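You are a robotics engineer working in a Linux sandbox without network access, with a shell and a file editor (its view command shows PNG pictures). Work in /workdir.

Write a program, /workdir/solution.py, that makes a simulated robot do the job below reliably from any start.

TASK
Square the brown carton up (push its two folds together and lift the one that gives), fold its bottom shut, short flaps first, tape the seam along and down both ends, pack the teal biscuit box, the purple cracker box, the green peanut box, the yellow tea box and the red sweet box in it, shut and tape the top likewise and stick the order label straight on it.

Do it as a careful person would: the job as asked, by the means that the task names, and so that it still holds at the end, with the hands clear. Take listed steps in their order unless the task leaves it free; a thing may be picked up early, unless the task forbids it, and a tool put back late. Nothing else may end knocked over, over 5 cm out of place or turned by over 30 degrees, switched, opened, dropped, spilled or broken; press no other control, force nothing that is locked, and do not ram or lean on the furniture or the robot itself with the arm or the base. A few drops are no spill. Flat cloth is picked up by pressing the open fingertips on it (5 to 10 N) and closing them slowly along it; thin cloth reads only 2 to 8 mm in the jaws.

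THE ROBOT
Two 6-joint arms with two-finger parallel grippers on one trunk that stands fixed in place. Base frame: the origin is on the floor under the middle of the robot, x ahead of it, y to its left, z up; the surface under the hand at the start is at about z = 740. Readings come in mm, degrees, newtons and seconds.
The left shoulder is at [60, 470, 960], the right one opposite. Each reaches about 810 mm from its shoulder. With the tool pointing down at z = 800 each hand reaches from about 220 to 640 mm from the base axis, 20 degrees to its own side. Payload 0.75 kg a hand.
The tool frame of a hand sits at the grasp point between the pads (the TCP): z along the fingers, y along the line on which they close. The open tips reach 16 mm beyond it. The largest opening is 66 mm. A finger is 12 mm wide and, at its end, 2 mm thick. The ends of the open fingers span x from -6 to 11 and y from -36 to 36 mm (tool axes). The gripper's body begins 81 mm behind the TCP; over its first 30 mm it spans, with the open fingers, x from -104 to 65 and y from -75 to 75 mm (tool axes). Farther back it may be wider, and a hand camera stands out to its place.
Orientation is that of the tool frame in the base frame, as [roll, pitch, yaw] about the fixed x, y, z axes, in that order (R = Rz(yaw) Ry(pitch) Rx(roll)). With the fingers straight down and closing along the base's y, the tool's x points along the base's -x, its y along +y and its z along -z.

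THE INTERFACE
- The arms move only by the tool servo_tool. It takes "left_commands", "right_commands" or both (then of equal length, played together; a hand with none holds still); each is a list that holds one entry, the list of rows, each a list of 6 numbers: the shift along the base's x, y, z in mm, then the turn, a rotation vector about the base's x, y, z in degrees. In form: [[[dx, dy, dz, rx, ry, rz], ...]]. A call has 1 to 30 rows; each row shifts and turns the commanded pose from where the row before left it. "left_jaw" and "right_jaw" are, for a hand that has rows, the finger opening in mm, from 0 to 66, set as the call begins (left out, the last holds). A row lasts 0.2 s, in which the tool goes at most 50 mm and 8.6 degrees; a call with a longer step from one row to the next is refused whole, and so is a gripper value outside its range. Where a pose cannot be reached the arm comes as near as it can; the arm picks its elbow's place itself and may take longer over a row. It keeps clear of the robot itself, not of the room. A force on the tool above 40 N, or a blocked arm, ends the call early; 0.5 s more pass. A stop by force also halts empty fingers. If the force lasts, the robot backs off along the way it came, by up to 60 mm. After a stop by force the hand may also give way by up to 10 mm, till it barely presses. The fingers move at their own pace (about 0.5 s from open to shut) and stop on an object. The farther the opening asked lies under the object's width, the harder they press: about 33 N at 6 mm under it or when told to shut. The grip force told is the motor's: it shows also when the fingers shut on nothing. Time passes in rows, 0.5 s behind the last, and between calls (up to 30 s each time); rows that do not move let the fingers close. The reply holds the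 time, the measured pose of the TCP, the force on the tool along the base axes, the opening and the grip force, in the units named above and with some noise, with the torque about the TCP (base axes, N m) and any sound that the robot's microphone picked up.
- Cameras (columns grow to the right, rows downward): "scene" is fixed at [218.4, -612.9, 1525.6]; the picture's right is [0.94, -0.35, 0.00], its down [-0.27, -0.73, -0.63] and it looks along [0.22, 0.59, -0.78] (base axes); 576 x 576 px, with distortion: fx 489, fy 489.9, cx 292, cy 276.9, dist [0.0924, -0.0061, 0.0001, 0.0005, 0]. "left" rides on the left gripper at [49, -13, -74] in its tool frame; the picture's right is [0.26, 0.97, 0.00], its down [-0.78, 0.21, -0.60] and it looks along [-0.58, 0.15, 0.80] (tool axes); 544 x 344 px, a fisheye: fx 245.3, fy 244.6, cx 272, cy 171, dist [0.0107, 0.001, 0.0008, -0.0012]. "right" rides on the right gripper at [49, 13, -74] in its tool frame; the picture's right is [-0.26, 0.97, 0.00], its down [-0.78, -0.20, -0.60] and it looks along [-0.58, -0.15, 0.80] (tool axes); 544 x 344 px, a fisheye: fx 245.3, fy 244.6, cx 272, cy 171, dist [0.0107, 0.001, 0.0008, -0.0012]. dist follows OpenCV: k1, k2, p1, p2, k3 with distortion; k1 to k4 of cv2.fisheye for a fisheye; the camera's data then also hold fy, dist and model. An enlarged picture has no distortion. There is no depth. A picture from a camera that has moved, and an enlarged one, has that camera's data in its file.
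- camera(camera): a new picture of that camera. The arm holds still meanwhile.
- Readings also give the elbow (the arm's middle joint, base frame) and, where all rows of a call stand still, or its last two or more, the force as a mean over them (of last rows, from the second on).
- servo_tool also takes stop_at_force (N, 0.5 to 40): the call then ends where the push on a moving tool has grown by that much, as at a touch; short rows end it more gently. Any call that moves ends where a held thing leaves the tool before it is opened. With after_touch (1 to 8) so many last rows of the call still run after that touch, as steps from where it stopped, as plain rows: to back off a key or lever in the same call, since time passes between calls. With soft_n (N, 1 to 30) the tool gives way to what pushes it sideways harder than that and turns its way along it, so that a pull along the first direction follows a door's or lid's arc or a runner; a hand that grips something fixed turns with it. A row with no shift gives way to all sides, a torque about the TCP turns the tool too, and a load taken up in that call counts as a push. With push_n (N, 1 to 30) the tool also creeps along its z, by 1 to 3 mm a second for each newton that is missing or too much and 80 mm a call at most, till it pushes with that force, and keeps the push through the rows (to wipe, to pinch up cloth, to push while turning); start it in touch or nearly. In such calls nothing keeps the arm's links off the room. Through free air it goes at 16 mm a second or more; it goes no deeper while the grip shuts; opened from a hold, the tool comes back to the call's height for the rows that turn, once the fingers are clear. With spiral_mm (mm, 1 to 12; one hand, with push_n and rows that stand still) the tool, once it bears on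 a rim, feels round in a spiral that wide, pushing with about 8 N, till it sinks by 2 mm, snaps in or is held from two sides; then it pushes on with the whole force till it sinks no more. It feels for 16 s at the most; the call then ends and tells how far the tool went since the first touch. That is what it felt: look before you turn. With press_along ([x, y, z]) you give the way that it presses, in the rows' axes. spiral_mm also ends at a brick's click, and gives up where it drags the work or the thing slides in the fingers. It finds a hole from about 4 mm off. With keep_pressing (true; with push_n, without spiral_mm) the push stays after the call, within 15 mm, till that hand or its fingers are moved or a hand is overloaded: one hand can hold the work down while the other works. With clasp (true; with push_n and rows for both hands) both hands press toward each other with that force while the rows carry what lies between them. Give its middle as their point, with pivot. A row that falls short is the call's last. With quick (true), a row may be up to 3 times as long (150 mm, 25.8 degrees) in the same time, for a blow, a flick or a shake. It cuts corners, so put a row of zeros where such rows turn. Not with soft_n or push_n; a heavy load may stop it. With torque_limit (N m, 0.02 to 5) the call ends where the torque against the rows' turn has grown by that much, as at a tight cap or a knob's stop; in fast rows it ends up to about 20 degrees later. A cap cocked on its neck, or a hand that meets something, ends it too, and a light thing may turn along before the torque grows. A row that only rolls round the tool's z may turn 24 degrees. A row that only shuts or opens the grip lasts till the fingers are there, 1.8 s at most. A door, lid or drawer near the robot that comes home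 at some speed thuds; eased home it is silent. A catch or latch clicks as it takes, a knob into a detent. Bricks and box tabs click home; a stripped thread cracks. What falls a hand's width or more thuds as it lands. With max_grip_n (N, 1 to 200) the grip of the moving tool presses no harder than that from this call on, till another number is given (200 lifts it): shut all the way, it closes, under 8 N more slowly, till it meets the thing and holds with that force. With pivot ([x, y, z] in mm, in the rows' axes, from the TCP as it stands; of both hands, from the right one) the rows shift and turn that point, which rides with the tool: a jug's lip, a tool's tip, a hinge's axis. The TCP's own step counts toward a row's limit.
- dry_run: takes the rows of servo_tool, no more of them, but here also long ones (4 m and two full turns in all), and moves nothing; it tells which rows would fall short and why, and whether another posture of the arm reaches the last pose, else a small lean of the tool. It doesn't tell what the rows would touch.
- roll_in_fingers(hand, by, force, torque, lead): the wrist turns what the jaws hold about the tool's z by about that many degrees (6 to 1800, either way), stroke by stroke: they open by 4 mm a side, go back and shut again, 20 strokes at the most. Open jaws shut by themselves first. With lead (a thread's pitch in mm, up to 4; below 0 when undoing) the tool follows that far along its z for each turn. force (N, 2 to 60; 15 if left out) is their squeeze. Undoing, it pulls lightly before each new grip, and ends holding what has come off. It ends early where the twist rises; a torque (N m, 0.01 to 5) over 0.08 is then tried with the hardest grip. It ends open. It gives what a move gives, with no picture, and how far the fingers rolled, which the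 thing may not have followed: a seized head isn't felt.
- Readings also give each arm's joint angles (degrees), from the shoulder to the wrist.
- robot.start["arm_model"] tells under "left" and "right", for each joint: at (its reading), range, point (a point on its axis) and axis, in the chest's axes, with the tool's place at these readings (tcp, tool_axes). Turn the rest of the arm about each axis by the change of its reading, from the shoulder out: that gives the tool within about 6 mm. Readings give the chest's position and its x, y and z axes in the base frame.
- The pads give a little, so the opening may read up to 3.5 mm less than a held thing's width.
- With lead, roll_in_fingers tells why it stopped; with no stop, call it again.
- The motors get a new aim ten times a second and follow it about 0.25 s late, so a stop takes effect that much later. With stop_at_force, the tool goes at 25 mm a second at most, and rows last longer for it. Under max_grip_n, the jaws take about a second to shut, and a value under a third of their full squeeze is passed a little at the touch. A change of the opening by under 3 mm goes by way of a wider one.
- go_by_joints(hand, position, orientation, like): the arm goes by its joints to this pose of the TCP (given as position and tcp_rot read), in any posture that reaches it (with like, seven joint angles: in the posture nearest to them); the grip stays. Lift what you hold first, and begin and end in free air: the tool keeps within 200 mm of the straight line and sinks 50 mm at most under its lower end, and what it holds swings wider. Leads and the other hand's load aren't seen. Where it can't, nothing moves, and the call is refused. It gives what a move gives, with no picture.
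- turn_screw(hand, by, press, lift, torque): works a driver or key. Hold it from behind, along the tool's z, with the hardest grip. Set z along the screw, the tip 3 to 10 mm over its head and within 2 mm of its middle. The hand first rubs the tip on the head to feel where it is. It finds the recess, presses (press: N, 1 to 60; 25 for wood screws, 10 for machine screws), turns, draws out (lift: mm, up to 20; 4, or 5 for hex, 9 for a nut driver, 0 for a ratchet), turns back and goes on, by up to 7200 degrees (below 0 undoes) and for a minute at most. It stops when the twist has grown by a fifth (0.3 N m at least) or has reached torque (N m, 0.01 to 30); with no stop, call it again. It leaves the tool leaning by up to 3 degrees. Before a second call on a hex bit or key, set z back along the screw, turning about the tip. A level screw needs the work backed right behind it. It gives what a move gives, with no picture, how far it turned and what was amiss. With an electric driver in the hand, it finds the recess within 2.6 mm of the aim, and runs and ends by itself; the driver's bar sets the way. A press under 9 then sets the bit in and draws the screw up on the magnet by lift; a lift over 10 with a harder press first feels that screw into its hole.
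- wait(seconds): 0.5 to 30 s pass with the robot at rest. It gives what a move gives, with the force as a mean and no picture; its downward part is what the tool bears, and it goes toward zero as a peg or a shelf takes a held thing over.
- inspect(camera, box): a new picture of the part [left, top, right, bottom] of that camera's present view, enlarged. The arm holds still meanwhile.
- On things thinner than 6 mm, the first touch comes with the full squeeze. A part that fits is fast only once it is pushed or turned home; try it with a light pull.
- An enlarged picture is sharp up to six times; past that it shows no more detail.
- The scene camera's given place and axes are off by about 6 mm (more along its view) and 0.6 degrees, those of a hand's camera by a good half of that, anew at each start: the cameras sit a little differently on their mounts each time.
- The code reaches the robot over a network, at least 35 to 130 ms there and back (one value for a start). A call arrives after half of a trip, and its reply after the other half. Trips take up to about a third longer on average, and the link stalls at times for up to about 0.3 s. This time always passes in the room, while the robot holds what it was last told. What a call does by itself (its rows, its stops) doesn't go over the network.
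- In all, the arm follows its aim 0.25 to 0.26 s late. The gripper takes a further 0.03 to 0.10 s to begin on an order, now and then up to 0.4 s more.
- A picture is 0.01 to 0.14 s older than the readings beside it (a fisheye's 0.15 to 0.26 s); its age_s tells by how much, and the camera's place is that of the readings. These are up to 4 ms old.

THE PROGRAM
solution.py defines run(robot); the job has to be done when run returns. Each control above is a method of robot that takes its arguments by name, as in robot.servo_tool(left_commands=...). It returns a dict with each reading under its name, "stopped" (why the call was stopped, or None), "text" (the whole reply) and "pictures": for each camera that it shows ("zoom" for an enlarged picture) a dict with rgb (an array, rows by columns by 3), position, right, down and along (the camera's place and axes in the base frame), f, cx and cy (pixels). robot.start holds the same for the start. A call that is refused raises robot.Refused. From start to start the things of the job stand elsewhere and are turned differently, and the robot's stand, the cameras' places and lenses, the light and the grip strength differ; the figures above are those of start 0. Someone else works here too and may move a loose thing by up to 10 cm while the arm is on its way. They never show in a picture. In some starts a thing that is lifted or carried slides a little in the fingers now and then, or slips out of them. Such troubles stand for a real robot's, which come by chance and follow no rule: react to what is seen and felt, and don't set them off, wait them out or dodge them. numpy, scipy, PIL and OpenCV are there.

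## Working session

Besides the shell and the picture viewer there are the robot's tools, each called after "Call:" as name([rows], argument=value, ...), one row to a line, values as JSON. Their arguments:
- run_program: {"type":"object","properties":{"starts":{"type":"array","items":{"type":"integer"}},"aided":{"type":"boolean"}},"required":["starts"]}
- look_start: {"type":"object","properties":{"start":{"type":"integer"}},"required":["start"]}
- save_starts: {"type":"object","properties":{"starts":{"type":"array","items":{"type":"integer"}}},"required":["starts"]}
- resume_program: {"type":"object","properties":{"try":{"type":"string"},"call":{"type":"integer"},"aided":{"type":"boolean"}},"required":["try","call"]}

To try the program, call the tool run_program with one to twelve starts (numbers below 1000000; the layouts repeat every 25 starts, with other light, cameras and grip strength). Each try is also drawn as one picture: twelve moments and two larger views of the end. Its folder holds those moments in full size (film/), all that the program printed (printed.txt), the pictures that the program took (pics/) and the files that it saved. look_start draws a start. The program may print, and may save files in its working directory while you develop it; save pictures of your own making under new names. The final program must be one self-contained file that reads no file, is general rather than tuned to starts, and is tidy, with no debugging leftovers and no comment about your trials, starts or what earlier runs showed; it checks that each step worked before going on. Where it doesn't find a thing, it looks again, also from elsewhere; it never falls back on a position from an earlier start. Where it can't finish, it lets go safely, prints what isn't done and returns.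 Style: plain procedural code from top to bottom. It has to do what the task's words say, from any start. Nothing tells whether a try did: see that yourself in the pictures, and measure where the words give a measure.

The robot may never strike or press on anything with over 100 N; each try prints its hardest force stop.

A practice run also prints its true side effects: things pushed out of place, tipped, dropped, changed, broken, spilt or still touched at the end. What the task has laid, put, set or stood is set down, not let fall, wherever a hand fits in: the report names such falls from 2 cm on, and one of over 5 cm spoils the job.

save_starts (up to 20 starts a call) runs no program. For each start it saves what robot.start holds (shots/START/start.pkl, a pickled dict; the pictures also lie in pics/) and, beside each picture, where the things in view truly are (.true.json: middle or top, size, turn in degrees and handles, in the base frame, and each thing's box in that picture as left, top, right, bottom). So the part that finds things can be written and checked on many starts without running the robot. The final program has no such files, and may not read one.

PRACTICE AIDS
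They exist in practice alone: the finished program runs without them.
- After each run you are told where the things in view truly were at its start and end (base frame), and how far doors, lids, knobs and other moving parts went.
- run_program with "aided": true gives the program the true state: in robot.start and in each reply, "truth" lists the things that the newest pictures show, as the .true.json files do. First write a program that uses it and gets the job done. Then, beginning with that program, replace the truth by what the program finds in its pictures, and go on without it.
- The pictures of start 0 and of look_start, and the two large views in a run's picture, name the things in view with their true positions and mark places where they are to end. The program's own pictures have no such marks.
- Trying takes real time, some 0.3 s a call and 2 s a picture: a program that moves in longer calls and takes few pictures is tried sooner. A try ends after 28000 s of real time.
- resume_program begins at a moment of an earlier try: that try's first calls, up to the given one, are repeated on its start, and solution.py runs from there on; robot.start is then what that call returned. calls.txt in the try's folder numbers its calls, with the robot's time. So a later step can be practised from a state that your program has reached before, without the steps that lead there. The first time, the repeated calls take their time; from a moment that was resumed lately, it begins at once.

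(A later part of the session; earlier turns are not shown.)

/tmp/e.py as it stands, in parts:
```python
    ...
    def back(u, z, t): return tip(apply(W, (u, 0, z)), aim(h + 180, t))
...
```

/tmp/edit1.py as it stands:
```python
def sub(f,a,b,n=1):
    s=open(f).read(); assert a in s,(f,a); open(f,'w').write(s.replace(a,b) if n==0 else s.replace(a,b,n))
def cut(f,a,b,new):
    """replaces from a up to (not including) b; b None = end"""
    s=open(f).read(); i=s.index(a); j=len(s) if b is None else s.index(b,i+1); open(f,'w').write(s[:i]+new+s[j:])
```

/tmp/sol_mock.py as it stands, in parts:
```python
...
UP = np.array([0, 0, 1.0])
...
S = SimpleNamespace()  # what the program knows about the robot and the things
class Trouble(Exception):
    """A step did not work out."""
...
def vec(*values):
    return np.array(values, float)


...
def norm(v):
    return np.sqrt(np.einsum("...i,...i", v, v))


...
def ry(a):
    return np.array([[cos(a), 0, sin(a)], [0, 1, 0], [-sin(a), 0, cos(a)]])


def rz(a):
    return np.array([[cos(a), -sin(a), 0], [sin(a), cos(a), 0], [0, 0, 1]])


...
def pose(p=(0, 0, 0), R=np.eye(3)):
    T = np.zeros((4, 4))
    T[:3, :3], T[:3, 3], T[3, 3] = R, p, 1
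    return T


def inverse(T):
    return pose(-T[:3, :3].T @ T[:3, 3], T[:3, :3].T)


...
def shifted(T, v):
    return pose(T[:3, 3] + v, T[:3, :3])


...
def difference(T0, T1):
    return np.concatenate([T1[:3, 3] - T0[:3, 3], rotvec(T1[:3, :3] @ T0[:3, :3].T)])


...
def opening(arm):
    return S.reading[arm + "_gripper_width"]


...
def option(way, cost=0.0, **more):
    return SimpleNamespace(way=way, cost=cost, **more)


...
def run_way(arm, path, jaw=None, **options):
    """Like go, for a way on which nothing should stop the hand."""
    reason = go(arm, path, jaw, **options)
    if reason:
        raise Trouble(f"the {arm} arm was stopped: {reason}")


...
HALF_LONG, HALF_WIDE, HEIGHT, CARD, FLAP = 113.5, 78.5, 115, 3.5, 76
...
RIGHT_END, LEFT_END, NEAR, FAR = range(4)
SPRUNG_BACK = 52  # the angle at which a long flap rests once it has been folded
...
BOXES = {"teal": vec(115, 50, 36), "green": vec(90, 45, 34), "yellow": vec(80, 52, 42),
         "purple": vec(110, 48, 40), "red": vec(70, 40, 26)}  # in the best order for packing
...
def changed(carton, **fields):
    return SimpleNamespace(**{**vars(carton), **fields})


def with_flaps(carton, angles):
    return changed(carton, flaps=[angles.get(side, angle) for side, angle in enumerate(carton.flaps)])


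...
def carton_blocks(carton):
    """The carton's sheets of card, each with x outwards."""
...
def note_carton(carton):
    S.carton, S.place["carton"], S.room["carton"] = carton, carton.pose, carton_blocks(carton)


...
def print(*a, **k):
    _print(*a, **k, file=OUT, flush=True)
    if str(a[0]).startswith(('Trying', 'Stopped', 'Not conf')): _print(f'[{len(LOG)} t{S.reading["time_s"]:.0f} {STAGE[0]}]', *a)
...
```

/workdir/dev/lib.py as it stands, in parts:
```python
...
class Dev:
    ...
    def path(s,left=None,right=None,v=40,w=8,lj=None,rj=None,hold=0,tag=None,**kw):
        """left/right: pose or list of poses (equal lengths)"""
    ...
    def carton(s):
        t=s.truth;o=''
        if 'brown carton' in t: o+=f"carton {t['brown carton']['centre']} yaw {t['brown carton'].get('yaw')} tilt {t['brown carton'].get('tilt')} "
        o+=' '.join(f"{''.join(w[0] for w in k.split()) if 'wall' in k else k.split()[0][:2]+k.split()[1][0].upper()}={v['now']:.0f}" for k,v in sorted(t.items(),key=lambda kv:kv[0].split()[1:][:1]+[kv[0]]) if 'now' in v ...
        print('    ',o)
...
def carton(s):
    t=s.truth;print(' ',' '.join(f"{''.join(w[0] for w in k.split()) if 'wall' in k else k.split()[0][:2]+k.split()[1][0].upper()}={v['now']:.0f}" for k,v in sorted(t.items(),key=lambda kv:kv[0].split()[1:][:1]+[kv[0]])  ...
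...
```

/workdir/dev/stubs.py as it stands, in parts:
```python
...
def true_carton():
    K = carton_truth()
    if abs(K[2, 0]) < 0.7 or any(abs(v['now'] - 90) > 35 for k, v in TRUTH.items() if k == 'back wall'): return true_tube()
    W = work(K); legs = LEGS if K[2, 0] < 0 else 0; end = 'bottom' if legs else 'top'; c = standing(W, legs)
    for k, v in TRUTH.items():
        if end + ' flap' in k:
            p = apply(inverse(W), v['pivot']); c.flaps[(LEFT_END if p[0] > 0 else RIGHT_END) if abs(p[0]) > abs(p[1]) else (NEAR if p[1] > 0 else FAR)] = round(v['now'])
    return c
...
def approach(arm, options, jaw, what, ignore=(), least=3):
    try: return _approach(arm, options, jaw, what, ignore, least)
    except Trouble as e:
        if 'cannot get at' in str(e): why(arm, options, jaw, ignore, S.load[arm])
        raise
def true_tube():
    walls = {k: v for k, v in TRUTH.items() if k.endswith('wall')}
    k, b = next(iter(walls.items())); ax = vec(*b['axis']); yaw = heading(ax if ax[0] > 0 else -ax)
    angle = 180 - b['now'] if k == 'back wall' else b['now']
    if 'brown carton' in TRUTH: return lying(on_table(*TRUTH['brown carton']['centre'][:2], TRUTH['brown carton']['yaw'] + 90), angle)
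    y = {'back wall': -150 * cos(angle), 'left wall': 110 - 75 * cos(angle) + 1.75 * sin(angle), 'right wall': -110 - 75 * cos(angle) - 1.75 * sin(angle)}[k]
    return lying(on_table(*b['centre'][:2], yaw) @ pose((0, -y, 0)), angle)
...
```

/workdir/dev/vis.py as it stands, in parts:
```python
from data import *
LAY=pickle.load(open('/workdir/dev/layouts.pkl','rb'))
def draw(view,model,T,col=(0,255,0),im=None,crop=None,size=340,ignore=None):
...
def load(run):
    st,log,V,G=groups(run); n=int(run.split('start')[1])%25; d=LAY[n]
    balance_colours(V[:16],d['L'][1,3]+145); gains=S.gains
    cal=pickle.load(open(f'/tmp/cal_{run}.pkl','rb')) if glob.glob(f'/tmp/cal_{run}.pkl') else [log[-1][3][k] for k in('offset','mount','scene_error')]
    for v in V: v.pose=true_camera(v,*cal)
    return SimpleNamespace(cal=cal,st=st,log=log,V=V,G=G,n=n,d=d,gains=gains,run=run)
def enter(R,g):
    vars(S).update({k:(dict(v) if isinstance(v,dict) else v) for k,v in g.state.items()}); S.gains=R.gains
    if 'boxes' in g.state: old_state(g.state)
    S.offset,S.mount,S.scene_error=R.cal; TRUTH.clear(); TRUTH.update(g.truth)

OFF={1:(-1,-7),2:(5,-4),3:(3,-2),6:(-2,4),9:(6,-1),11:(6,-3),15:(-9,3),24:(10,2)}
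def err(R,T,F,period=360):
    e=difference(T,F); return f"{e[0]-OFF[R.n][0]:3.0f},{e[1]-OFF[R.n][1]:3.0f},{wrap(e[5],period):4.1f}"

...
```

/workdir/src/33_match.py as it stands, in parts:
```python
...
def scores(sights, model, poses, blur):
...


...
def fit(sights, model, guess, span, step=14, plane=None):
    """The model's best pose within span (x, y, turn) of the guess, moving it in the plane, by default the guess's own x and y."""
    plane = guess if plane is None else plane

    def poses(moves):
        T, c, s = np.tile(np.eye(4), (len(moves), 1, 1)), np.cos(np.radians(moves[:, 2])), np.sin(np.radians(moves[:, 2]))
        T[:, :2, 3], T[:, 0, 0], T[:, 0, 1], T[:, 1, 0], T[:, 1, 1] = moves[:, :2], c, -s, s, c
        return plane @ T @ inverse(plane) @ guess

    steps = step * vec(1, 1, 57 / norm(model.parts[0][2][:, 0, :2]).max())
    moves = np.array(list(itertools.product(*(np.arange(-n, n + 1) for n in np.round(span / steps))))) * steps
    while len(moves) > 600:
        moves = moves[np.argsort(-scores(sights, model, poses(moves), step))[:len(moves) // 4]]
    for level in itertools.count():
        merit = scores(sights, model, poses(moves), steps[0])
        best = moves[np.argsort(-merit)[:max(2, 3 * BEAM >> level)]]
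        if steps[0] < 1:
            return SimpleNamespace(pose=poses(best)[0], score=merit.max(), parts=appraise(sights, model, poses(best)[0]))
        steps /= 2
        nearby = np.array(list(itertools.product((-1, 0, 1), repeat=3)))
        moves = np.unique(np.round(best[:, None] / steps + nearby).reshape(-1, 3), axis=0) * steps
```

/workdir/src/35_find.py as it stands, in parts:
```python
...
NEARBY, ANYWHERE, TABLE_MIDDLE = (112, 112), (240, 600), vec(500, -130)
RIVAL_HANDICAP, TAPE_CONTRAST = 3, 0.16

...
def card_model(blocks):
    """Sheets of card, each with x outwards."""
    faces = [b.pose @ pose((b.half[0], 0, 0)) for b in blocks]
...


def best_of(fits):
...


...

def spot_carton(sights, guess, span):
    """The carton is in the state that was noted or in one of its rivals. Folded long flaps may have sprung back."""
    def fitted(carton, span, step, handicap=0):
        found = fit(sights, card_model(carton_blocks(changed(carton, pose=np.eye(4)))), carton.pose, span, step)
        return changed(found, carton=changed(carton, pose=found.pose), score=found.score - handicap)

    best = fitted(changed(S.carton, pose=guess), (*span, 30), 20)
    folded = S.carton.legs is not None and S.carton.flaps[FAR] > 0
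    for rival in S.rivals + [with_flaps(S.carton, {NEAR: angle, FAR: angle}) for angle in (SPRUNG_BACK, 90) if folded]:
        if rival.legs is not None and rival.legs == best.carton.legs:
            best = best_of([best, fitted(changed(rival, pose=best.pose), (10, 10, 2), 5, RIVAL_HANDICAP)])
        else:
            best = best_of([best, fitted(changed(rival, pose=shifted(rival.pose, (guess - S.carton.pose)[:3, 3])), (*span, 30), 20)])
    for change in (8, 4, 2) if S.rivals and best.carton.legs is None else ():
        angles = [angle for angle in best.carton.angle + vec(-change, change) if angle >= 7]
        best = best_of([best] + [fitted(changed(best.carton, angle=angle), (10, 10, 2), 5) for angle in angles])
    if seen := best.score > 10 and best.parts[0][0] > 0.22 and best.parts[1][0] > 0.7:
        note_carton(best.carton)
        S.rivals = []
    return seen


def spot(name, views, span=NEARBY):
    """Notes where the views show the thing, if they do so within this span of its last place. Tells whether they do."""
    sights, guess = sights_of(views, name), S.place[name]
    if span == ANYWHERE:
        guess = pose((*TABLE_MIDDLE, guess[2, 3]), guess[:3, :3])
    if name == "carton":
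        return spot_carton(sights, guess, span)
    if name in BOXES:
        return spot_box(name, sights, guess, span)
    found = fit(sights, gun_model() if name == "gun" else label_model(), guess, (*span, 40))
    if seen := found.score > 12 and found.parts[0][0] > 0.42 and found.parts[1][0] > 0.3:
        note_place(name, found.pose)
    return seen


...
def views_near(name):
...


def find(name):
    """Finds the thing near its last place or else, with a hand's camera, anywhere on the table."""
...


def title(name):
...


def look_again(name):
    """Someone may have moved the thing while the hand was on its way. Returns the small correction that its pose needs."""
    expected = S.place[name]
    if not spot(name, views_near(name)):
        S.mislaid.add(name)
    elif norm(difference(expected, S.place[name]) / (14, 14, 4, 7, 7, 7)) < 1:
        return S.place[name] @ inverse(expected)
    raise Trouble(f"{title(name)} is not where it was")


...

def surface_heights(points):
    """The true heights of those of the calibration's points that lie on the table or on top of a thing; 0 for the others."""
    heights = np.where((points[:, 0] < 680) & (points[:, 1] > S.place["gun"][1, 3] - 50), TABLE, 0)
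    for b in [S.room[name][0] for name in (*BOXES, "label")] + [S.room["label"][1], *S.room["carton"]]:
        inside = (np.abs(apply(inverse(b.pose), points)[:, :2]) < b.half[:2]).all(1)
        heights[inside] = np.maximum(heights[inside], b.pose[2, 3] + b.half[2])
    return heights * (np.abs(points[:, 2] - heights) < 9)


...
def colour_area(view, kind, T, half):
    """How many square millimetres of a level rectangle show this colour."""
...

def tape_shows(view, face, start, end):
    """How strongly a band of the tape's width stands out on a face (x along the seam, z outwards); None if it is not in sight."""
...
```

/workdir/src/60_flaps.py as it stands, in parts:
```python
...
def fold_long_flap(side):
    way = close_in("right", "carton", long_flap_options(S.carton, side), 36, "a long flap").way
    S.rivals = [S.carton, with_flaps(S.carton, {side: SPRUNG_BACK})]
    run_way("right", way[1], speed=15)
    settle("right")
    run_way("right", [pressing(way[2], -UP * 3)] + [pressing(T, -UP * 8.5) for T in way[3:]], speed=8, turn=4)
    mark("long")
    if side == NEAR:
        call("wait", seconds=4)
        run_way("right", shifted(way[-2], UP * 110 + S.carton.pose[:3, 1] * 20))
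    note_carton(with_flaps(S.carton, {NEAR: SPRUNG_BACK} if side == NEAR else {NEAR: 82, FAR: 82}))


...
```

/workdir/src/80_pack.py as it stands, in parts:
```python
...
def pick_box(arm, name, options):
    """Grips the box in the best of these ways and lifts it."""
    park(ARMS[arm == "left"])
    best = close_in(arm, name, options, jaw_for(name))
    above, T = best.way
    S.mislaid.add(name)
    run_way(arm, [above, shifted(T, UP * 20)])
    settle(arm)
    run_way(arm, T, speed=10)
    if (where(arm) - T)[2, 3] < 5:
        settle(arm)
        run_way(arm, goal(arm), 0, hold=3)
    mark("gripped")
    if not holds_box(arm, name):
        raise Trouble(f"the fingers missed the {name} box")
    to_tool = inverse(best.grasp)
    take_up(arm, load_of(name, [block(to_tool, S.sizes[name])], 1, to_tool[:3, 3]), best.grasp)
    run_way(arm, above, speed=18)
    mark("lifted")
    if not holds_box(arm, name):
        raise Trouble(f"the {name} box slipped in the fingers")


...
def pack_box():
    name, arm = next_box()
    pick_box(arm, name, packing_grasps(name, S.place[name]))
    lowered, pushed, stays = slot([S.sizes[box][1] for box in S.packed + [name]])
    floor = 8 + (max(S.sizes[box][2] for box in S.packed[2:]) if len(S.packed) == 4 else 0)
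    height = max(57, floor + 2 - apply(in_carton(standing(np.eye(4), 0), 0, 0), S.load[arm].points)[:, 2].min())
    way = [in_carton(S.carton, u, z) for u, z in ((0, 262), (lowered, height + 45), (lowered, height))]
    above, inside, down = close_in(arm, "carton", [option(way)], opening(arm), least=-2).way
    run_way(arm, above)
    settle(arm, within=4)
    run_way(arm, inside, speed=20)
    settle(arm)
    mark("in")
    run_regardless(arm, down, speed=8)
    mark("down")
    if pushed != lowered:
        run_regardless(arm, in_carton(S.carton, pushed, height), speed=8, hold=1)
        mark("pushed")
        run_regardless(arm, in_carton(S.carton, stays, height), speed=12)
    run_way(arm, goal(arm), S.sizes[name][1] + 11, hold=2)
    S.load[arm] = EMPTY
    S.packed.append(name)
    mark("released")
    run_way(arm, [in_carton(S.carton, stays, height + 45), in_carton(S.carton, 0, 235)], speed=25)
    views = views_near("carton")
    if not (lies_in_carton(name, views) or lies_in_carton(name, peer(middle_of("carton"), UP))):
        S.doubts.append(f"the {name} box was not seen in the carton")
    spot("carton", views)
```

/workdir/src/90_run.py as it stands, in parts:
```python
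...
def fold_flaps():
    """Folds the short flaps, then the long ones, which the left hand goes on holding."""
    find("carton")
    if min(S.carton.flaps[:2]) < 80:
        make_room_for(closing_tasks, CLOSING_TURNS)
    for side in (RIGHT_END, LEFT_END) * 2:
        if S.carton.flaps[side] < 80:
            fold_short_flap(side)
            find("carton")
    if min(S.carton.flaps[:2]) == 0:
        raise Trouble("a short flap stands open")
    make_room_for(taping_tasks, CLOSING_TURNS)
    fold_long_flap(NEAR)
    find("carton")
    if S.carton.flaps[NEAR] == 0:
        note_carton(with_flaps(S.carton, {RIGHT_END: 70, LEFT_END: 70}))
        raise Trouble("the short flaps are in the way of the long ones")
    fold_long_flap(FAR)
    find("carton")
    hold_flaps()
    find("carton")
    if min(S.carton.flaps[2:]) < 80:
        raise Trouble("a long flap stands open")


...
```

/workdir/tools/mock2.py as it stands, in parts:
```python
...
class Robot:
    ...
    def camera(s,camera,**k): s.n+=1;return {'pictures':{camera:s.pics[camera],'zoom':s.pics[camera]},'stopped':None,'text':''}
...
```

```bash
cd /workdir && python3 - <<'E'
exec(open('/tmp/edit1.py').read())
f='src/35_find.py'
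cut(f,'def spot_carton','def spot(','''def spot_carton(sights, guess, span):
    """The carton is in the state that was noted or in one of its rivals. Folded long flaps may have sprung back."""
    def fitted(carton, span=None, handicap=0):
        model = card_model(carton_blocks(changed(carton, pose=np.eye(4))))
        found = fit(sights, model, fit(sights, model, carton.pose, (*span, 30), 20).pose if span else carton.pose, (10, 10, 2), 5)
        return changed(found, carton=changed(carton, pose=found.pose), score=found.score - handicap)

    best, shift = fitted(changed(S.carton, pose=guess), span), (guess - S.carton.pose)[:3, 3]
    folded = S.carton.legs is not None and S.carton.flaps[FAR] > 0
    for rival in S.rivals + [with_flaps(S.carton, {NEAR: angle, FAR: angle}) for angle in (SPRUNG_BACK, 90) if folded]:
        if rival.legs is not None and rival.legs == best.carton.legs:
            best = best_of([best, fitted(changed(rival, pose=best.pose), None, RIVAL_HANDICAP)])
        else:
            best = best_of([best, fitted(changed(rival, pose=shifted(rival.pose, shift)), span, RIVAL_HANDICAP)])
    for change in (8, 4, 2) if S.rivals and best.carton.legs is None else ():
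        best = best_of([best] + [fitted(changed(best.carton, angle=a)) for a in best.carton.angle + vec(-change, change) if a >= 7])
    if seen := best.score > 10 and best.parts[0][0] > 0.22 and best.parts[1][0] > 0.7:
        note_carton(best.carton)
        S.rivals = []
    return seen


''')
sub(f,"RIVAL_HANDICAP, TAPE_CONTRAST = 3,","RIVAL_HANDICAP, TAPE_CONTRAST = 5,")
cut(f,'def look_again','def surface_heights','''def look_again(name, limit=14):
    """Someone may have moved the thing while the hand was on its way. Returns the small correction that its pose needs."""
    expected = S.place[name]
    if not spot(name, views_near(name)):
        S.mislaid.add(name)
    elif norm(difference(expected, S.place[name]) / (limit, limit, 4, 1, 1, limit / 2)) < 1:
        return S.place[name] @ inverse(expected)
    raise Trouble(f"{title(name)} is not where it was")


def close_in(arm, name, options, jaw, what=None, least=3):
    """Like approach, with the options corrected by a new look at the thing from there."""
    first = approach(arm, options, jaw, what or title(name), [name], least)
    correction = look_again(name, 36)
    options = [changed(o, way=list(correction @ o.way), cost=o.cost + 6 * (o.way is not first.way)) for o in options]
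    return approach(arm, options, jaw, what or title(name), [name], least - 4)


''')
sub('src/33_match.py','''    steps = step * vec(1, 1, 57''','''    def merits(moves, blur):
        return scores(sights, model, poses(moves), blur) - np.minimum(norm(moves[:, :2]) / 10, 8)

    steps = step * vec(1, 1, 57''')
sub('src/33_match.py',"-scores(sights, model, poses(moves), step))","-merits(moves, step))")
sub('src/33_match.py',"merit = scores(sights, model, poses(moves), steps[0])","merit = merits(moves, steps[0])")
sub('src/33_match.py','''    """The model's best pose within span (x, y, turn) of the guess, moving it in the plane, by default the guess's own x and y."""''','''    """The model's best pose within span (x, y, turn) of the guess. It moves in the plane, by default the guess's own x and y."""''')
sub('src/60_flaps.py',"{NEAR: 82, FAR: 82}","{NEAR: 73, FAR: 80}")
sub('src/90_run.py','''    fold_long_flap(FAR)
    find("carton")
''','''    fold_long_flap(FAR)
''')
f='src/80_pack.py'
sub(f,'''    above, inside, down = close_in(arm, "carton", [option(way)], opening(arm), least=-2).way
    run_way(arm, above)
''','''    _, inside, down = close_in(arm, "carton", [option(way)], opening(arm), least=-2).way
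''')
sub(f,'''    run_way(arm, [above, shifted(T, UP * 20)])''','''    run_way(arm, shifted(T, UP * 20))''')
E
cat > /tmp/e3.py <<'E'
import sys; sys.path.insert(0,'/workdir/dev')
from vis import *
rng=np.random.default_rng(1)
for run in sys.argv[1:]:
    R=load(run)
    for i,g in enumerate(R.G):
        enter(R,g); t0=time.time(); cams=''.join(v.camera[0] for v in g.views)
        if g.tag=='tube':
            try: c=true_tube()
            except Exception: continue
            note_carton(changed(c,angle=88 if c.angle>5 else 2,pose=c.pose@pose((*rng.normal(0,12,2),0),rz(rng.normal(0,3))))); S.rivals=[changed(S.carton,angle=a) for a in (2,25,50,70,88)] if c.angle>5 else []
            r=spot('carton',g.views); print(run[4:],g.n,'tube',cams,r,round(c.angle),S.carton.angle,err(R,c.pose,S.carton.pose),f'{time.time()-t0:.1f}s',flush=True)
        if g.tag in('tape end','carton') and S.carton.legs is not None:
            c=true_carton()
            if min(c.flaps[2:])<85 : continue
            note_carton(changed(c,pose=shifted(c.pose,(*OFF[R.n],0)))); top=S.carton.pose@pose(UP*(c.legs+HEIGHT))
            for v in g.views:
                f=lambda x:'  - ' if x is None else f'{x:.2f}'
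                print(run[4:],g.n,v.camera[0],'gun' if S.load['right'].blocks else '   ','top',*[f(tape_shows(v,top@pose(R=rz(t)),15,100)) for t in(0,180)],'ends',*[f(tape_shows(v,top@pose(R=rz(t))@pose((HALF_LONG,0,0),ry(90)),a,b)) for t in(0,180) for a,b in((14,34),(30,44))],flush=True)
        if g.tag=='released':
            print(run[4:],g.n,S.packed,[(v.camera[0],[round(colour_area(v,n,S.carton.pose@pose(UP*55),(105,70))) for n in BOXES]) for v in g.views])
E
cd dev && timeout 560 python3 /tmp/e3.py 078_start24 078_start2 078_start15 077_start6 077_start24 2>&1 | cut -c1-200; for n in $(seq 0 24); do [ -f /tmp/mk$n ] && echo "$n: $(grep -h -E '^end|FAILED|Stopped|Trying' /tmp/mk$n | cut -c1-110 | uniq | tail -3| tr '\n' '|')"; done
```

```text
Traceback (most recent call last):
  File "/tmp/e3.py", line 12, in <module>
    r=spot('carton',g.views); print(run[4:],g.n,'tube',cams,r,round(c.angle),S.carton.angle,err(R,c.pose,S.carton.pose),f'{time.time()-t0:.1f}s',flush=True)
  File "/workdir/src/35_find.py", line 86, in spot
    return spot_carton(sights, guess, span)
  File "/workdir/src/35_find.py", line 65, in spot_carton
    best, shift = fitted(changed(S.carton, pose=guess), span), (guess - S.carton.pose)[:3, 3]
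                  ~~~~~~^^^^^^^^^^^^^^^^^^^^^^^^^^^^^^^^^^^^^
  File "/workdir/src/35_find.py", line 63, in fitted
    return changed(found, carton=changed(carton, pose=found.pose), score=found.score - handicap)
TypeError: changed() got multiple values for argument 'carton'
7: [212 t559 pick_box] Trying again: the fingers missed the green box.|[219 t576 pick_box] Stopped: the fingers missed the green box. Not done: packing the boxes, shutting and tapin|end 583.4 cpu 35 in recover|
8: 
14: [208 t563 pick_box] Trying again: the fingers missed the yellow box.|[215 t581 pick_box] Stopped: the fingers missed the yellow box. Not done: packing the boxes, shutting and tapi|end 588.4 cpu 52 in recover|
20: 
```

```bash
pkill -f mock2; pkill xargs; cd /workdir; ls; wc -l src/*; cat /tmp/edit1.py; cat tools/build.py; cat exp/full.py
```

```text
cal
dev
exp
log2.pkl
old
pics
runs
shots
solution.py
src
start0
tools
view
   200 src/00_base.py
   167 src/10_robot.py
   277 src/15_room.py
   242 src/20_calib.py
    88 src/30_things.py
   153 src/33_match.py
   187 src/35_find.py
   271 src/40_square.py
    91 src/60_flaps.py
   167 src/70_tape.py
    81 src/75_flip.py
   227 src/80_pack.py
    93 src/85_label.py
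   125 src/88_places.py
   156 src/90_run.py
  2525 total
def sub(f,a,b,n=1):
    s=open(f).read(); assert a in s,(f,a); open(f,'w').write(s.replace(a,b) if n==0 else s.replace(a,b,n))
def cut(f,a,b,new):
    """replaces from a up to (not including) b; b None = end"""
    s=open(f).read(); i=s.index(a); j=len(s) if b is None else s.index(b,i+1); open(f,'w').write(s[:i]+new+s[j:])
"""build.py [exp file]: solution.py = src/* (+ dev tail + experiment)"""
import sys,glob
src=''.join(open(f).read() for f in sorted(glob.glob('/workdir/src/*.py')))
if len(sys.argv)>1: src+=open('/workdir/dev/tail.py').read()+open('/workdir/dev/stubs.py').read()+'\n\n'+open(sys.argv[1]).read()
open('/workdir/solution.py','w').write(src)
import traceback, time, os
IS_MOCK = os.getcwd() == '/tmp'
OUT = open(f'/tmp/mm{sys.argv[1]}' if IS_MOCK else 'marks.txt', 'w')
CAP = 1400
_print = print
def print(*a, **k):
    _print(*a, **k, file=OUT, flush=True)
    if str(a[0]).startswith(('Trying', 'Stopped', 'Not conf')): _print(f'[{len(LOG)} t{S.reading["time_s"]:.0f} {STAGE[0]}]', *a)
class Cap(Exception): pass
_call2 = call
def call(name, **kw):
    r = _call2(name, **kw)
    if r.get('time_s', 0) > CAP and not CAPPED: CAPPED.append(1); raise Cap()
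    return r
CAPPED = []
def tagged(tag):
    if not MOCK[0]: LOG[-1][3]['tag'] = tag
def state(c): return f"{c.pose[:2, 3].round()} h{turn_of(c.pose):.0f} " + (f'angle {c.angle:.0f}' if c.legs is None else f'legs {c.legs} {[round(a) for a in c.flaps]}')
if IS_MOCK:
    def find_everything():
        layout_room(int(sys.argv[1])); S.scene = look('scene'); choose_parking(S.scene.pose[:3, 3], S.middle); both(*S.parking.values())
    def spot(name, views, span=NEARBY):
        if name == 'carton': S.rivals = []
        return span != (14, 14)
    def views_of(point, size): S.robot.t += 1.2; return []
    def measure_gun(): S.robot.t += 1.2
    def bare_places(): return []
    def lies_in_carton(name, views): return True
    def label_is_straight(): return True
    def touch_down(t): return dict.fromkeys(t, 0)
    FD = [400]
    def finger_distance():
        FD[0] -= 3
        return FD[0]
else:
    _spot, _fit, _measure_gun, _tape_shows, _colour_area, _calibrate = spot, fit, measure_gun, tape_shows, colour_area, calibrate
    FITS = []
    def fit(*a, **k):
        r = _fit(*a, **k); FITS.append(r); return r
    def calibrate(views):
        b = _calibrate(views); print('inliers', np.bincount(b.view[b.errors < 1.2])); return b
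    def spot(name, views, span=NEARBY):
        FITS.clear(); t0 = time.process_time(); before = S.place[name]; r = _spot(name, views, span); tagged(name); b = best_of(FITS)
        o = f"  <{len(LOG)}> {name} {''.join(v.camera[0] for v in views[:4])} {'ok' if r else 'NO'} {[round(f.score) for f in FITS]} {' '.join(f'{p[0]:.2f}/{p[1]:.1f}' for p in b.parts)} "
        o += state(S.carton) if name == 'carton' else f"{S.place[name][:2, 3].round()} h{turn_of(S.place[name]):.0f}" + (' SIDE' if name in BOXES and S.sizes[name][2] != BOXES[name][2] else '')
        d = difference(before, S.place[name]); o += f' moved {d[0]:.0f},{d[1]:.0f},{d[5]:.0f}'
        try:
            c = true_carton() if name == 'carton' else None; T = c.pose if c else true_place(name); d = difference(T, S.place[name])
            o += f' err {d[0]:.0f},{d[1]:.0f},{wrap(d[5], 180):.1f}' + (' TRUE' + state(c).split(']', 1)[1] if c else '')
        except Exception: pass
        print(o, f'{time.process_time() - t0:.1f}s'); return r
    def measure_gun():
        try: _measure_gun()
        finally: tagged('held gun'); b = FITS[-1]; print(f'  <{len(LOG)}> held gun', round(b.score), b.parts, S.held[:3, 3], 'beta', round(heading((-S.held[2, 2], S.held[0, 2]))))
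    def tape_shows(view, face, start, end):
        r = _tape_shows(view, face, start, end); print('     tape', view.camera, face[:3, 3].round(), r and round(r, 2)); return r
    def colour_area(view, kind, T, half):
        r = _colour_area(view, kind, T, half); print('     area', view.camera, kind, round(r)); return r
    _lis = label_is_straight
    def label_is_straight():
        r = _lis(); b = FITS[-1]; print('label', r, b.score, b.parts, apply(inverse(S.carton.pose), b.pose[:3, 3]), round(turn_of(b.pose) - turn_of(S.carton.pose), 1)); return r
def logged(name):
    f = globals()[name]
    def g(*a, **k):
        print(f'== {name} {[x for x in a if isinstance(x, (str, int))]} call {len(LOG)} t {S.reading["time_s"]:.0f} cpu {time.process_time():.0f}')
        STAGE[0] = name
        r = f(*a, **k)
        if name.endswith('place'): print('   ->', r[:2, 3], round(turn_of(r)))
        return r
    globals()[name] = g
STAGE = ['']
for name in ('square_up clear_left_fold drag_tube stand_up best_place fold_short_flap fold_long_flap hold_flaps fetch_gun tape_seam put_gun_back turn_over slide_carton '
             'pack_box pick_box put_box pull_nearer peel_label lay_label smooth_label recover peer').split(): logged(name)
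def guarded(f, *a):
    try: f(*a); _print('end', S.reading['time_s'], 'cpu', round(time.process_time()), 'in', STAGE[0])
    except Exception as e:
        traceback.print_exc(file=OUT); _print('FAILED in', STAGE[0], 'call', len(LOG), 't', S.reading['time_s'], repr(e))
    if not MOCK[0]: close_up(middle_of('carton'), 480)
_run = run
def run(robot):
    if not MOCK[0]: note(robot.start)
    guarded(_run, robot)
```

```bash
cd /workdir; cat src/00_base.py src/10_robot.py
```

```text
"""Erects a carton, tapes its bottom, packs five boxes, tapes its top and labels it.

Units are mm, degrees and newtons. A pose is a 4x4 matrix in the base frame.
"""
import contextlib
import functools
import heapq
import itertools
import math
from types import SimpleNamespace

import cv2
import numpy as np
from scipy.sparse import coo_matrix
from scipy.sparse.csgraph import connected_components, dijkstra
from scipy.spatial import cKDTree
from scipy.spatial.transform import Rotation

TABLE = 740.0
ARMS = ("left", "right")
MIRROR = {"left": -1.0, "right": 1.0}
SHOULDER = {"left": np.array([60.0, 470, 960]), "right": np.array([60.0, -470, 960])}
UPPER_ARM, FOREARM, HAND, ELBOW_OFFSET = 305.94, 300.0, 199.7, 11.31
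JOINT_LOW = np.array([-175, -104, ELBOW_OFFSET, -175, -105, -175.0])
JOINT_HIGH = np.array([175, 70, 178, 175, 112, 175.0])
STIFFNESS = np.array([62, 220, 230, 60, 100, 20.0])  # N m per radian
SAG = np.array([0, 0.15, 0.15, 0.68, 0.43, 0])  # degrees per N m of the arm's own weight
FRICTION = np.array([0.18, 0.5, 0.42, 0.25, 0.2, 0.25])  # degrees of lag
LOAD_FRICTION = np.array([0, 0.04, 0, 0, 0, 0])  # degrees of lag per N m
FINGERTIP = np.array([2.5, 0, 16])
UP = np.array([0, 0, 1.0])
PARK = np.array([5, -48, 136, 0, 72, 0.0])
EMPTY = SimpleNamespace(name=None, blocks=[], points=np.zeros((0, 3)), weight=0, centre=np.zeros(3), contact=FINGERTIP, seat=0)

S = SimpleNamespace()  # what the program knows about the robot and the things


class Trouble(Exception):
    """A step did not work out."""


# ---------------------------------------------------------------- geometry

def vec(*values):
    return np.array(values, float)


def unit(v):
    return np.asarray(v, float) / norm(v)[..., None]


def norm(v):
    return np.sqrt(np.einsum("...i,...i", v, v))


def sin(angle):
    return math.sin(math.radians(angle))


def cos(angle):
    return math.cos(math.radians(angle))


def wrap(angle, period=360):
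    return (angle + period / 2) % period - period / 2


def heading(v):
    return math.degrees(math.atan2(v[1], v[0]))


def rx(a):
    return np.array([[1, 0, 0], [0, cos(a), -sin(a)], [0, sin(a), cos(a)]])


def ry(a):
    return np.array([[cos(a), 0, sin(a)], [0, 1, 0], [-sin(a), 0, cos(a)]])


def rz(a):
    return np.array([[cos(a), -sin(a), 0], [sin(a), cos(a), 0], [0, 0, 1]])


def rotation(rotvec):
    return cv2.Rodrigues(np.radians(np.asarray(rotvec, float)))[0]


def rotvec(R):
    return np.degrees(cv2.Rodrigues(R)[0][:, 0])


def pose(p=(0, 0, 0), R=np.eye(3)):
    T = np.zeros((4, 4))
    T[:3, :3], T[:3, 3], T[3, 3] = R, p, 1
    return T


def inverse(T):
    return pose(-T[:3, :3].T @ T[:3, 3], T[:3, :3].T)


def apply(T, points):
    return np.asarray(points, float) @ T[:3, :3].T + T[:3, 3]


def shifted(T, v):
    return pose(T[:3, 3] + v, T[:3, :3])


def about(point, R):
    """The turn R about a point."""
    return pose(point - R @ np.asarray(point, float), R)


def frame(z, y):
    x = unit(np.cross(y, z))
    return np.column_stack([x, np.cross(unit(z), x), unit(z)])


def difference(T0, T1):
    return np.concatenate([T1[:3, 3] - T0[:3, 3], rotvec(T1[:3, :3] @ T0[:3, :3].T)])


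def stepped(T, step):
    return pose(T[:3, 3] + step[:3], rotation(step[3:]) @ T[:3, :3])


def aim(towards, tilt, roll=0):
    """Fingers leaning by tilt from straight down; at roll 0 they close level, camera underneath."""
    return rz(towards) @ ry(-tilt) @ np.diag([-1.0, 1, -1]) @ rz(roll)


def tip(point, R, local=FINGERTIP):
    """The tool pose that has the middle between the fingertips, or another point of the hand, at this point."""
    return pose(point - R @ local, R)


# ---------------------------------------------------------------- kinematics

def chain(arm, q):
    """The tool pose, and a point on each joint's axis with that axis."""
    s = MIRROR[arm]
    R1 = rz(s * q[0])
    R2 = R1 @ ry(q[1])
    R3 = R2 @ ry(q[2])
    R4 = R3 @ rz(s * q[3])
    R6 = R4 @ ry(q[4]) @ rz(s * q[5])
    elbow = SHOULDER[arm] + R2 @ vec(60, 0, 300)
    wrist = elbow + R3[:, 2] * FOREARM
    points = np.array([SHOULDER[arm], SHOULDER[arm], elbow, wrist, wrist, wrist])
    axes = np.array([s * UP, R1[:, 1], R1[:, 1], s * R3[:, 2], R4[:, 1], s * R6[:, 2]])
    return pose(wrist + R6[:, 2] * HAND, R6), points, axes


def forward(arm, q):
    return chain(arm, q)[0]


def solutions(arm, T):
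    """The joint angles for a tool pose, with the wrist bent either way."""
    s = MIRROR[arm]
    x, y, z = (T[:3, 3] - T[:3, 2] * HAND - SHOULDER[arm]).tolist()
    c = (x * x + y * y + z * z - UPPER_ARM ** 2 - FOREARM ** 2) / (2 * UPPER_ARM * FOREARM)
    if abs(c) > 1:
        return []
    swing, bend = heading((x, y)), math.degrees(math.acos(c))
    lean = heading((z, math.hypot(x, y))) - heading((UPPER_ARM + FOREARM * c, FOREARM * sin(bend)))
    M = (ry(-lean - bend) @ rz(-swing) @ T[:3, :3]).tolist()
    q4, q6 = heading((M[0][2], M[1][2])), heading((-M[2][0], M[2][1]))
    q5 = math.degrees(math.acos(min(1, max(-1, M[2][2]))))
    base = (s * swing, lean - ELBOW_OFFSET, bend + ELBOW_OFFSET)
    return [vec(*base, s * q4, q5, s * q6), vec(*base, s * wrap(q4 + 180), -q5, s * wrap(q6 + 180))]


def nearest(arm, T, q):
    """The joint angles for a tool pose that follow on from q, or None."""
    if not (options := solutions(arm, T)):
        return None
    changes = wrap(np.array(options) - q)
    return q + changes[np.abs(changes).sum(1).argmin()]


def margin(q):
    """How far the joints are from their limits."""
    return min((q - JOINT_LOW).min(), (JOINT_HIGH - q).min())


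def torques(arm, q, force, local):
    """The joint torques (N m) with which a point of the hand presses with this force."""
    T, points, axes = chain(arm, q)
    return (np.cross(apply(T, local) - points, force) * axes).sum(1) / 1000


def weight_torques(arm, q):
    T, points, axes = chain(arm, q)
    shoulder, elbow, wrist = points[1:4]
    masses = ((7.8, shoulder + 0.7 * (elbow - shoulder), 2), (7.4, elbow + 0.55 * (wrist - elbow), 3),
              (7.6, apply(T, (-7, 0, -104)), 6))
    return sum((np.cross(at - points, UP * newtons) * axes).sum(1) * (np.arange(6) < joints)
               for newtons, at, joints in masses) / 1000


# ---------------------------------------------------------------- moving the soft arms

def call(name, **arguments):
    try:
        reply = getattr(S.robot, name)(**arguments)
    except S.robot.Refused as refusal:
        raise Trouble(f"the robot refused: {refusal}") from refusal
    if "left_position" in reply:
        S.reading = reply
    return reply


def read_pose(arm):
    R = Rotation.from_euler("xyz", S.reading[arm + "_tcp_rot"], degrees=True).as_matrix()
    return pose(S.reading[arm + "_position"], R)


def read_joints(arm):
    return np.delete(np.array(S.reading[arm + "_joint angles"], float), 2)


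def where(arm):
    """Where the tool truly is."""
    q = read_joints(arm)
    return forward(arm, q + S.offset[arm]) @ inverse(forward(arm, q)) @ read_pose(arm)


def goal(arm):
    """Where the tool was last sent, without the lead that makes it press."""
    return forward(arm, S.q[arm])


def opening(arm):
    return S.reading[arm + "_gripper_width"]


def restart_from_reading(arm):
    S.command[arm] = read_pose(arm)
    S.q[arm] = read_joints(arm) + S.offset[arm]
    S.force[arm] = np.zeros(3)
    S.trim[arm] = np.zeros(6)


def by_joints(arm, command, q):
    """Sets the command outright; the arm goes there by its joints. Only in free air."""
    reply = call("go_by_joints", hand=arm, position=command[:3, 3].tolist(), like=np.insert(q - S.offset[arm], 2, 0).tolist(),
                 orientation=Rotation.from_matrix(command[:3, :3]).as_euler("xyz", degrees=True).tolist())
    S.command[arm], S.q[arm], S.force[arm], S.trim[arm] = command, q, np.zeros(3), np.zeros(6)
    if reply["stopped"]:
        restart_from_reading(arm)
        raise Trouble(f"the {arm} arm was stopped: {reply['stopped']}")


def take_over(robot):
    """Sets both arms' commands to known poses."""
    S.robot, S.reading = robot, robot.start
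    S.offset, S.mount, S.trim, S.slack = ({arm: np.zeros(6) for arm in ARMS} for _ in range(4))
    S.load = dict.fromkeys(ARMS, EMPTY)
    S.command, S.q, S.force = {}, {}, {}
    S.scene_error, S.room, S.parking = np.zeros(6), furniture(), dict.fromkeys(ARMS, PARK)
    S.place, S.home, S.sizes, S.rivals, S.mislaid = {}, {}, dict(BOXES), [], set()
    S.packed, S.doubts, S.random, S.fold_height = [], [], np.random.default_rng(0), 1.2
    for arm in ARMS:
        restart_from_reading(arm)
    for arm in ARMS:
        by_joints(arm, S.command[arm], S.q[arm])


def pressing(target, force):
    """A waypoint at which the hand presses on the work with this force."""
    return target, np.asarray(force, float)


def spell_out(starts, paths, speed, turn):
    """Rows of (joint angles, force) for each arm. Poses are joined by straight lines, joint angles evenly."""
    rows = {arm: [starts[arm]] for arm in paths}
    for k in range(max(map(len, paths.values()))):
        legs, count = {}, 1
        for arm, path in paths.items():
            point = path[min(k, len(path) - 1)]
            target, force = point if isinstance(point, tuple) else (point, np.zeros(3))
            q0, force0 = rows[arm][-1]
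            T0 = forward(arm, q0)
            if target.ndim == 1:
                way = [forward(arm, q0 + (target - q0) * t) for t in np.linspace(0, 1, 9)]
                steps = 8 * np.array([difference(a, b) for a, b in zip(way, way[1:])])
                size = max(norm(steps[:, :3]).max() / speed, norm(steps[:, 3:]).max() / turn,
                           np.abs(target - q0).max() / (1.5 * turn))
                step = target - q0
            else:
                step = difference(T0, target)
                size = max(norm(step[:3]) / speed, norm(step[3:]) / turn)
            count = max(count, math.ceil(size - 1e-6), math.ceil(norm(force - force0) / 6))
            legs[arm] = target.ndim, q0, T0, step, force0, force
        for arm, (kind, q0, T0, step, force0, force) in legs.items():
            for t in np.arange(1, count + 1) / count:
                q = q0 + step * t if kind == 1 else nearest(arm, stepped(T0, step * t), rows[arm][-1][0])
                if q is None:
                    raise Trouble(f"the {arm} arm does not reach")
                rows[arm].append((q, force0 + (force - force0) * t))
    return rows


def servo_pose(arm, q, force, slack, trim):
    """The command that brings the arm to q against its weight, its friction and the work."""
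    load = S.load[arm]
    weight = weight_torques(arm, q)
    work = torques(arm, q, force, load.contact) + torques(arm, q, UP * load.weight, load.centre)
    lead = SAG * weight + np.degrees(work / STIFFNESS) + (FRICTION + LOAD_FRICTION * np.abs(weight)) * slack
    return forward(arm, q - S.offset[arm] + trim + lead)


def move(left=None, right=None, speed=36, turn=7, jaws=None, hold=0, **limits):
    """Runs the arms through their waypoints together. Tells why it was stopped, if it was."""
    paths = {arm: path if isinstance(path, list) else [path]
             for arm, path in zip(ARMS, (left, right)) if path is not None}
    rows = spell_out({arm: (S.q[arm], S.force[arm]) for arm in paths}, paths, speed, turn)
    plan, last = [], {arm: (S.command[arm], S.slack[arm], S.trim[arm]) for arm in paths}
    for k in range(1, len(next(iter(rows.values())))):
        now = {}
        for arm in paths:
            q, force = rows[arm][k]
            change = q - rows[arm][k - 1][0]
            slack = np.clip(last[arm][1] + change / 0.25, -1, 1)
            trim = last[arm][2] * np.exp(-np.abs(change) / 15)
            now[arm] = servo_pose(arm, q, force, slack, trim), slack, trim
        steps = {arm: difference(last[arm][0], now[arm][0]) for arm in paths}
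        parts = max(1, *(math.ceil(max(norm(s[:3]) / 49, norm(s[3:]) / 8.5)) for s in steps.values()))
        plan += [{arm: (steps[arm] / parts, *now[arm], *rows[arm][k]) for arm in paths}] * parts
        last = now
    plan += [{arm: (np.zeros(6), *plan[-1][arm][1:]) for arm in paths}] * hold
    for first in range(0, len(plan), 30):
        batch = plan[first:first + 30]
        arguments = {arm + "_commands": [[row[arm][0].tolist() for row in batch]] for arm in paths}
        arguments.update({arm + "_jaw": float(width) for arm, width in (jaws or {}).items()})
        for arm in paths:
            for row in batch:
                S.command[arm] = stepped(S.command[arm], row[arm][0])
            S.slack[arm], S.trim[arm], S.q[arm], S.force[arm] = batch[-1][arm][2:]
        reply = call("servo_tool", **arguments, **limits)
        if reply["stopped"] or "out of reach" in reply["text"]:
            for arm in paths:
                restart_from_reading(arm)
            return reply["stopped"] or "out of reach"
    return None


def go(arm, path, jaw=None, **options):
    return move(**{arm: path}, jaws=None if jaw is None else {arm: jaw}, **options)


def settle(*arms, within=2.0):
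    """Trims the commands till the hands, in free air, truly are where they were sent."""
    for _ in range(3):
        off = [arm for arm in arms if norm(where(arm)[:3, 3] - goal(arm)[:3, 3]) > within]
        if not off:
            return
        for arm in off:
            reached = nearest(arm, where(arm), S.q[arm])
            error = S.q[arm] - (read_joints(arm) + S.offset[arm] if reached is None or abs(reached[4]) < 15 else reached)
            error[np.abs(error) < (0.08, 0.08, 0.1, 0.25, 0.25, 0.4)] = 0
            reverses = error * S.slack[arm] < 0
            S.trim[arm] = S.trim[arm] + error * np.where(reverses, 0.5, 1)
            S.slack[arm] = np.where(error == 0, S.slack[arm], np.sign(error))
        move(**{arm: pressing(S.q[arm], S.force[arm]) for arm in off})
```

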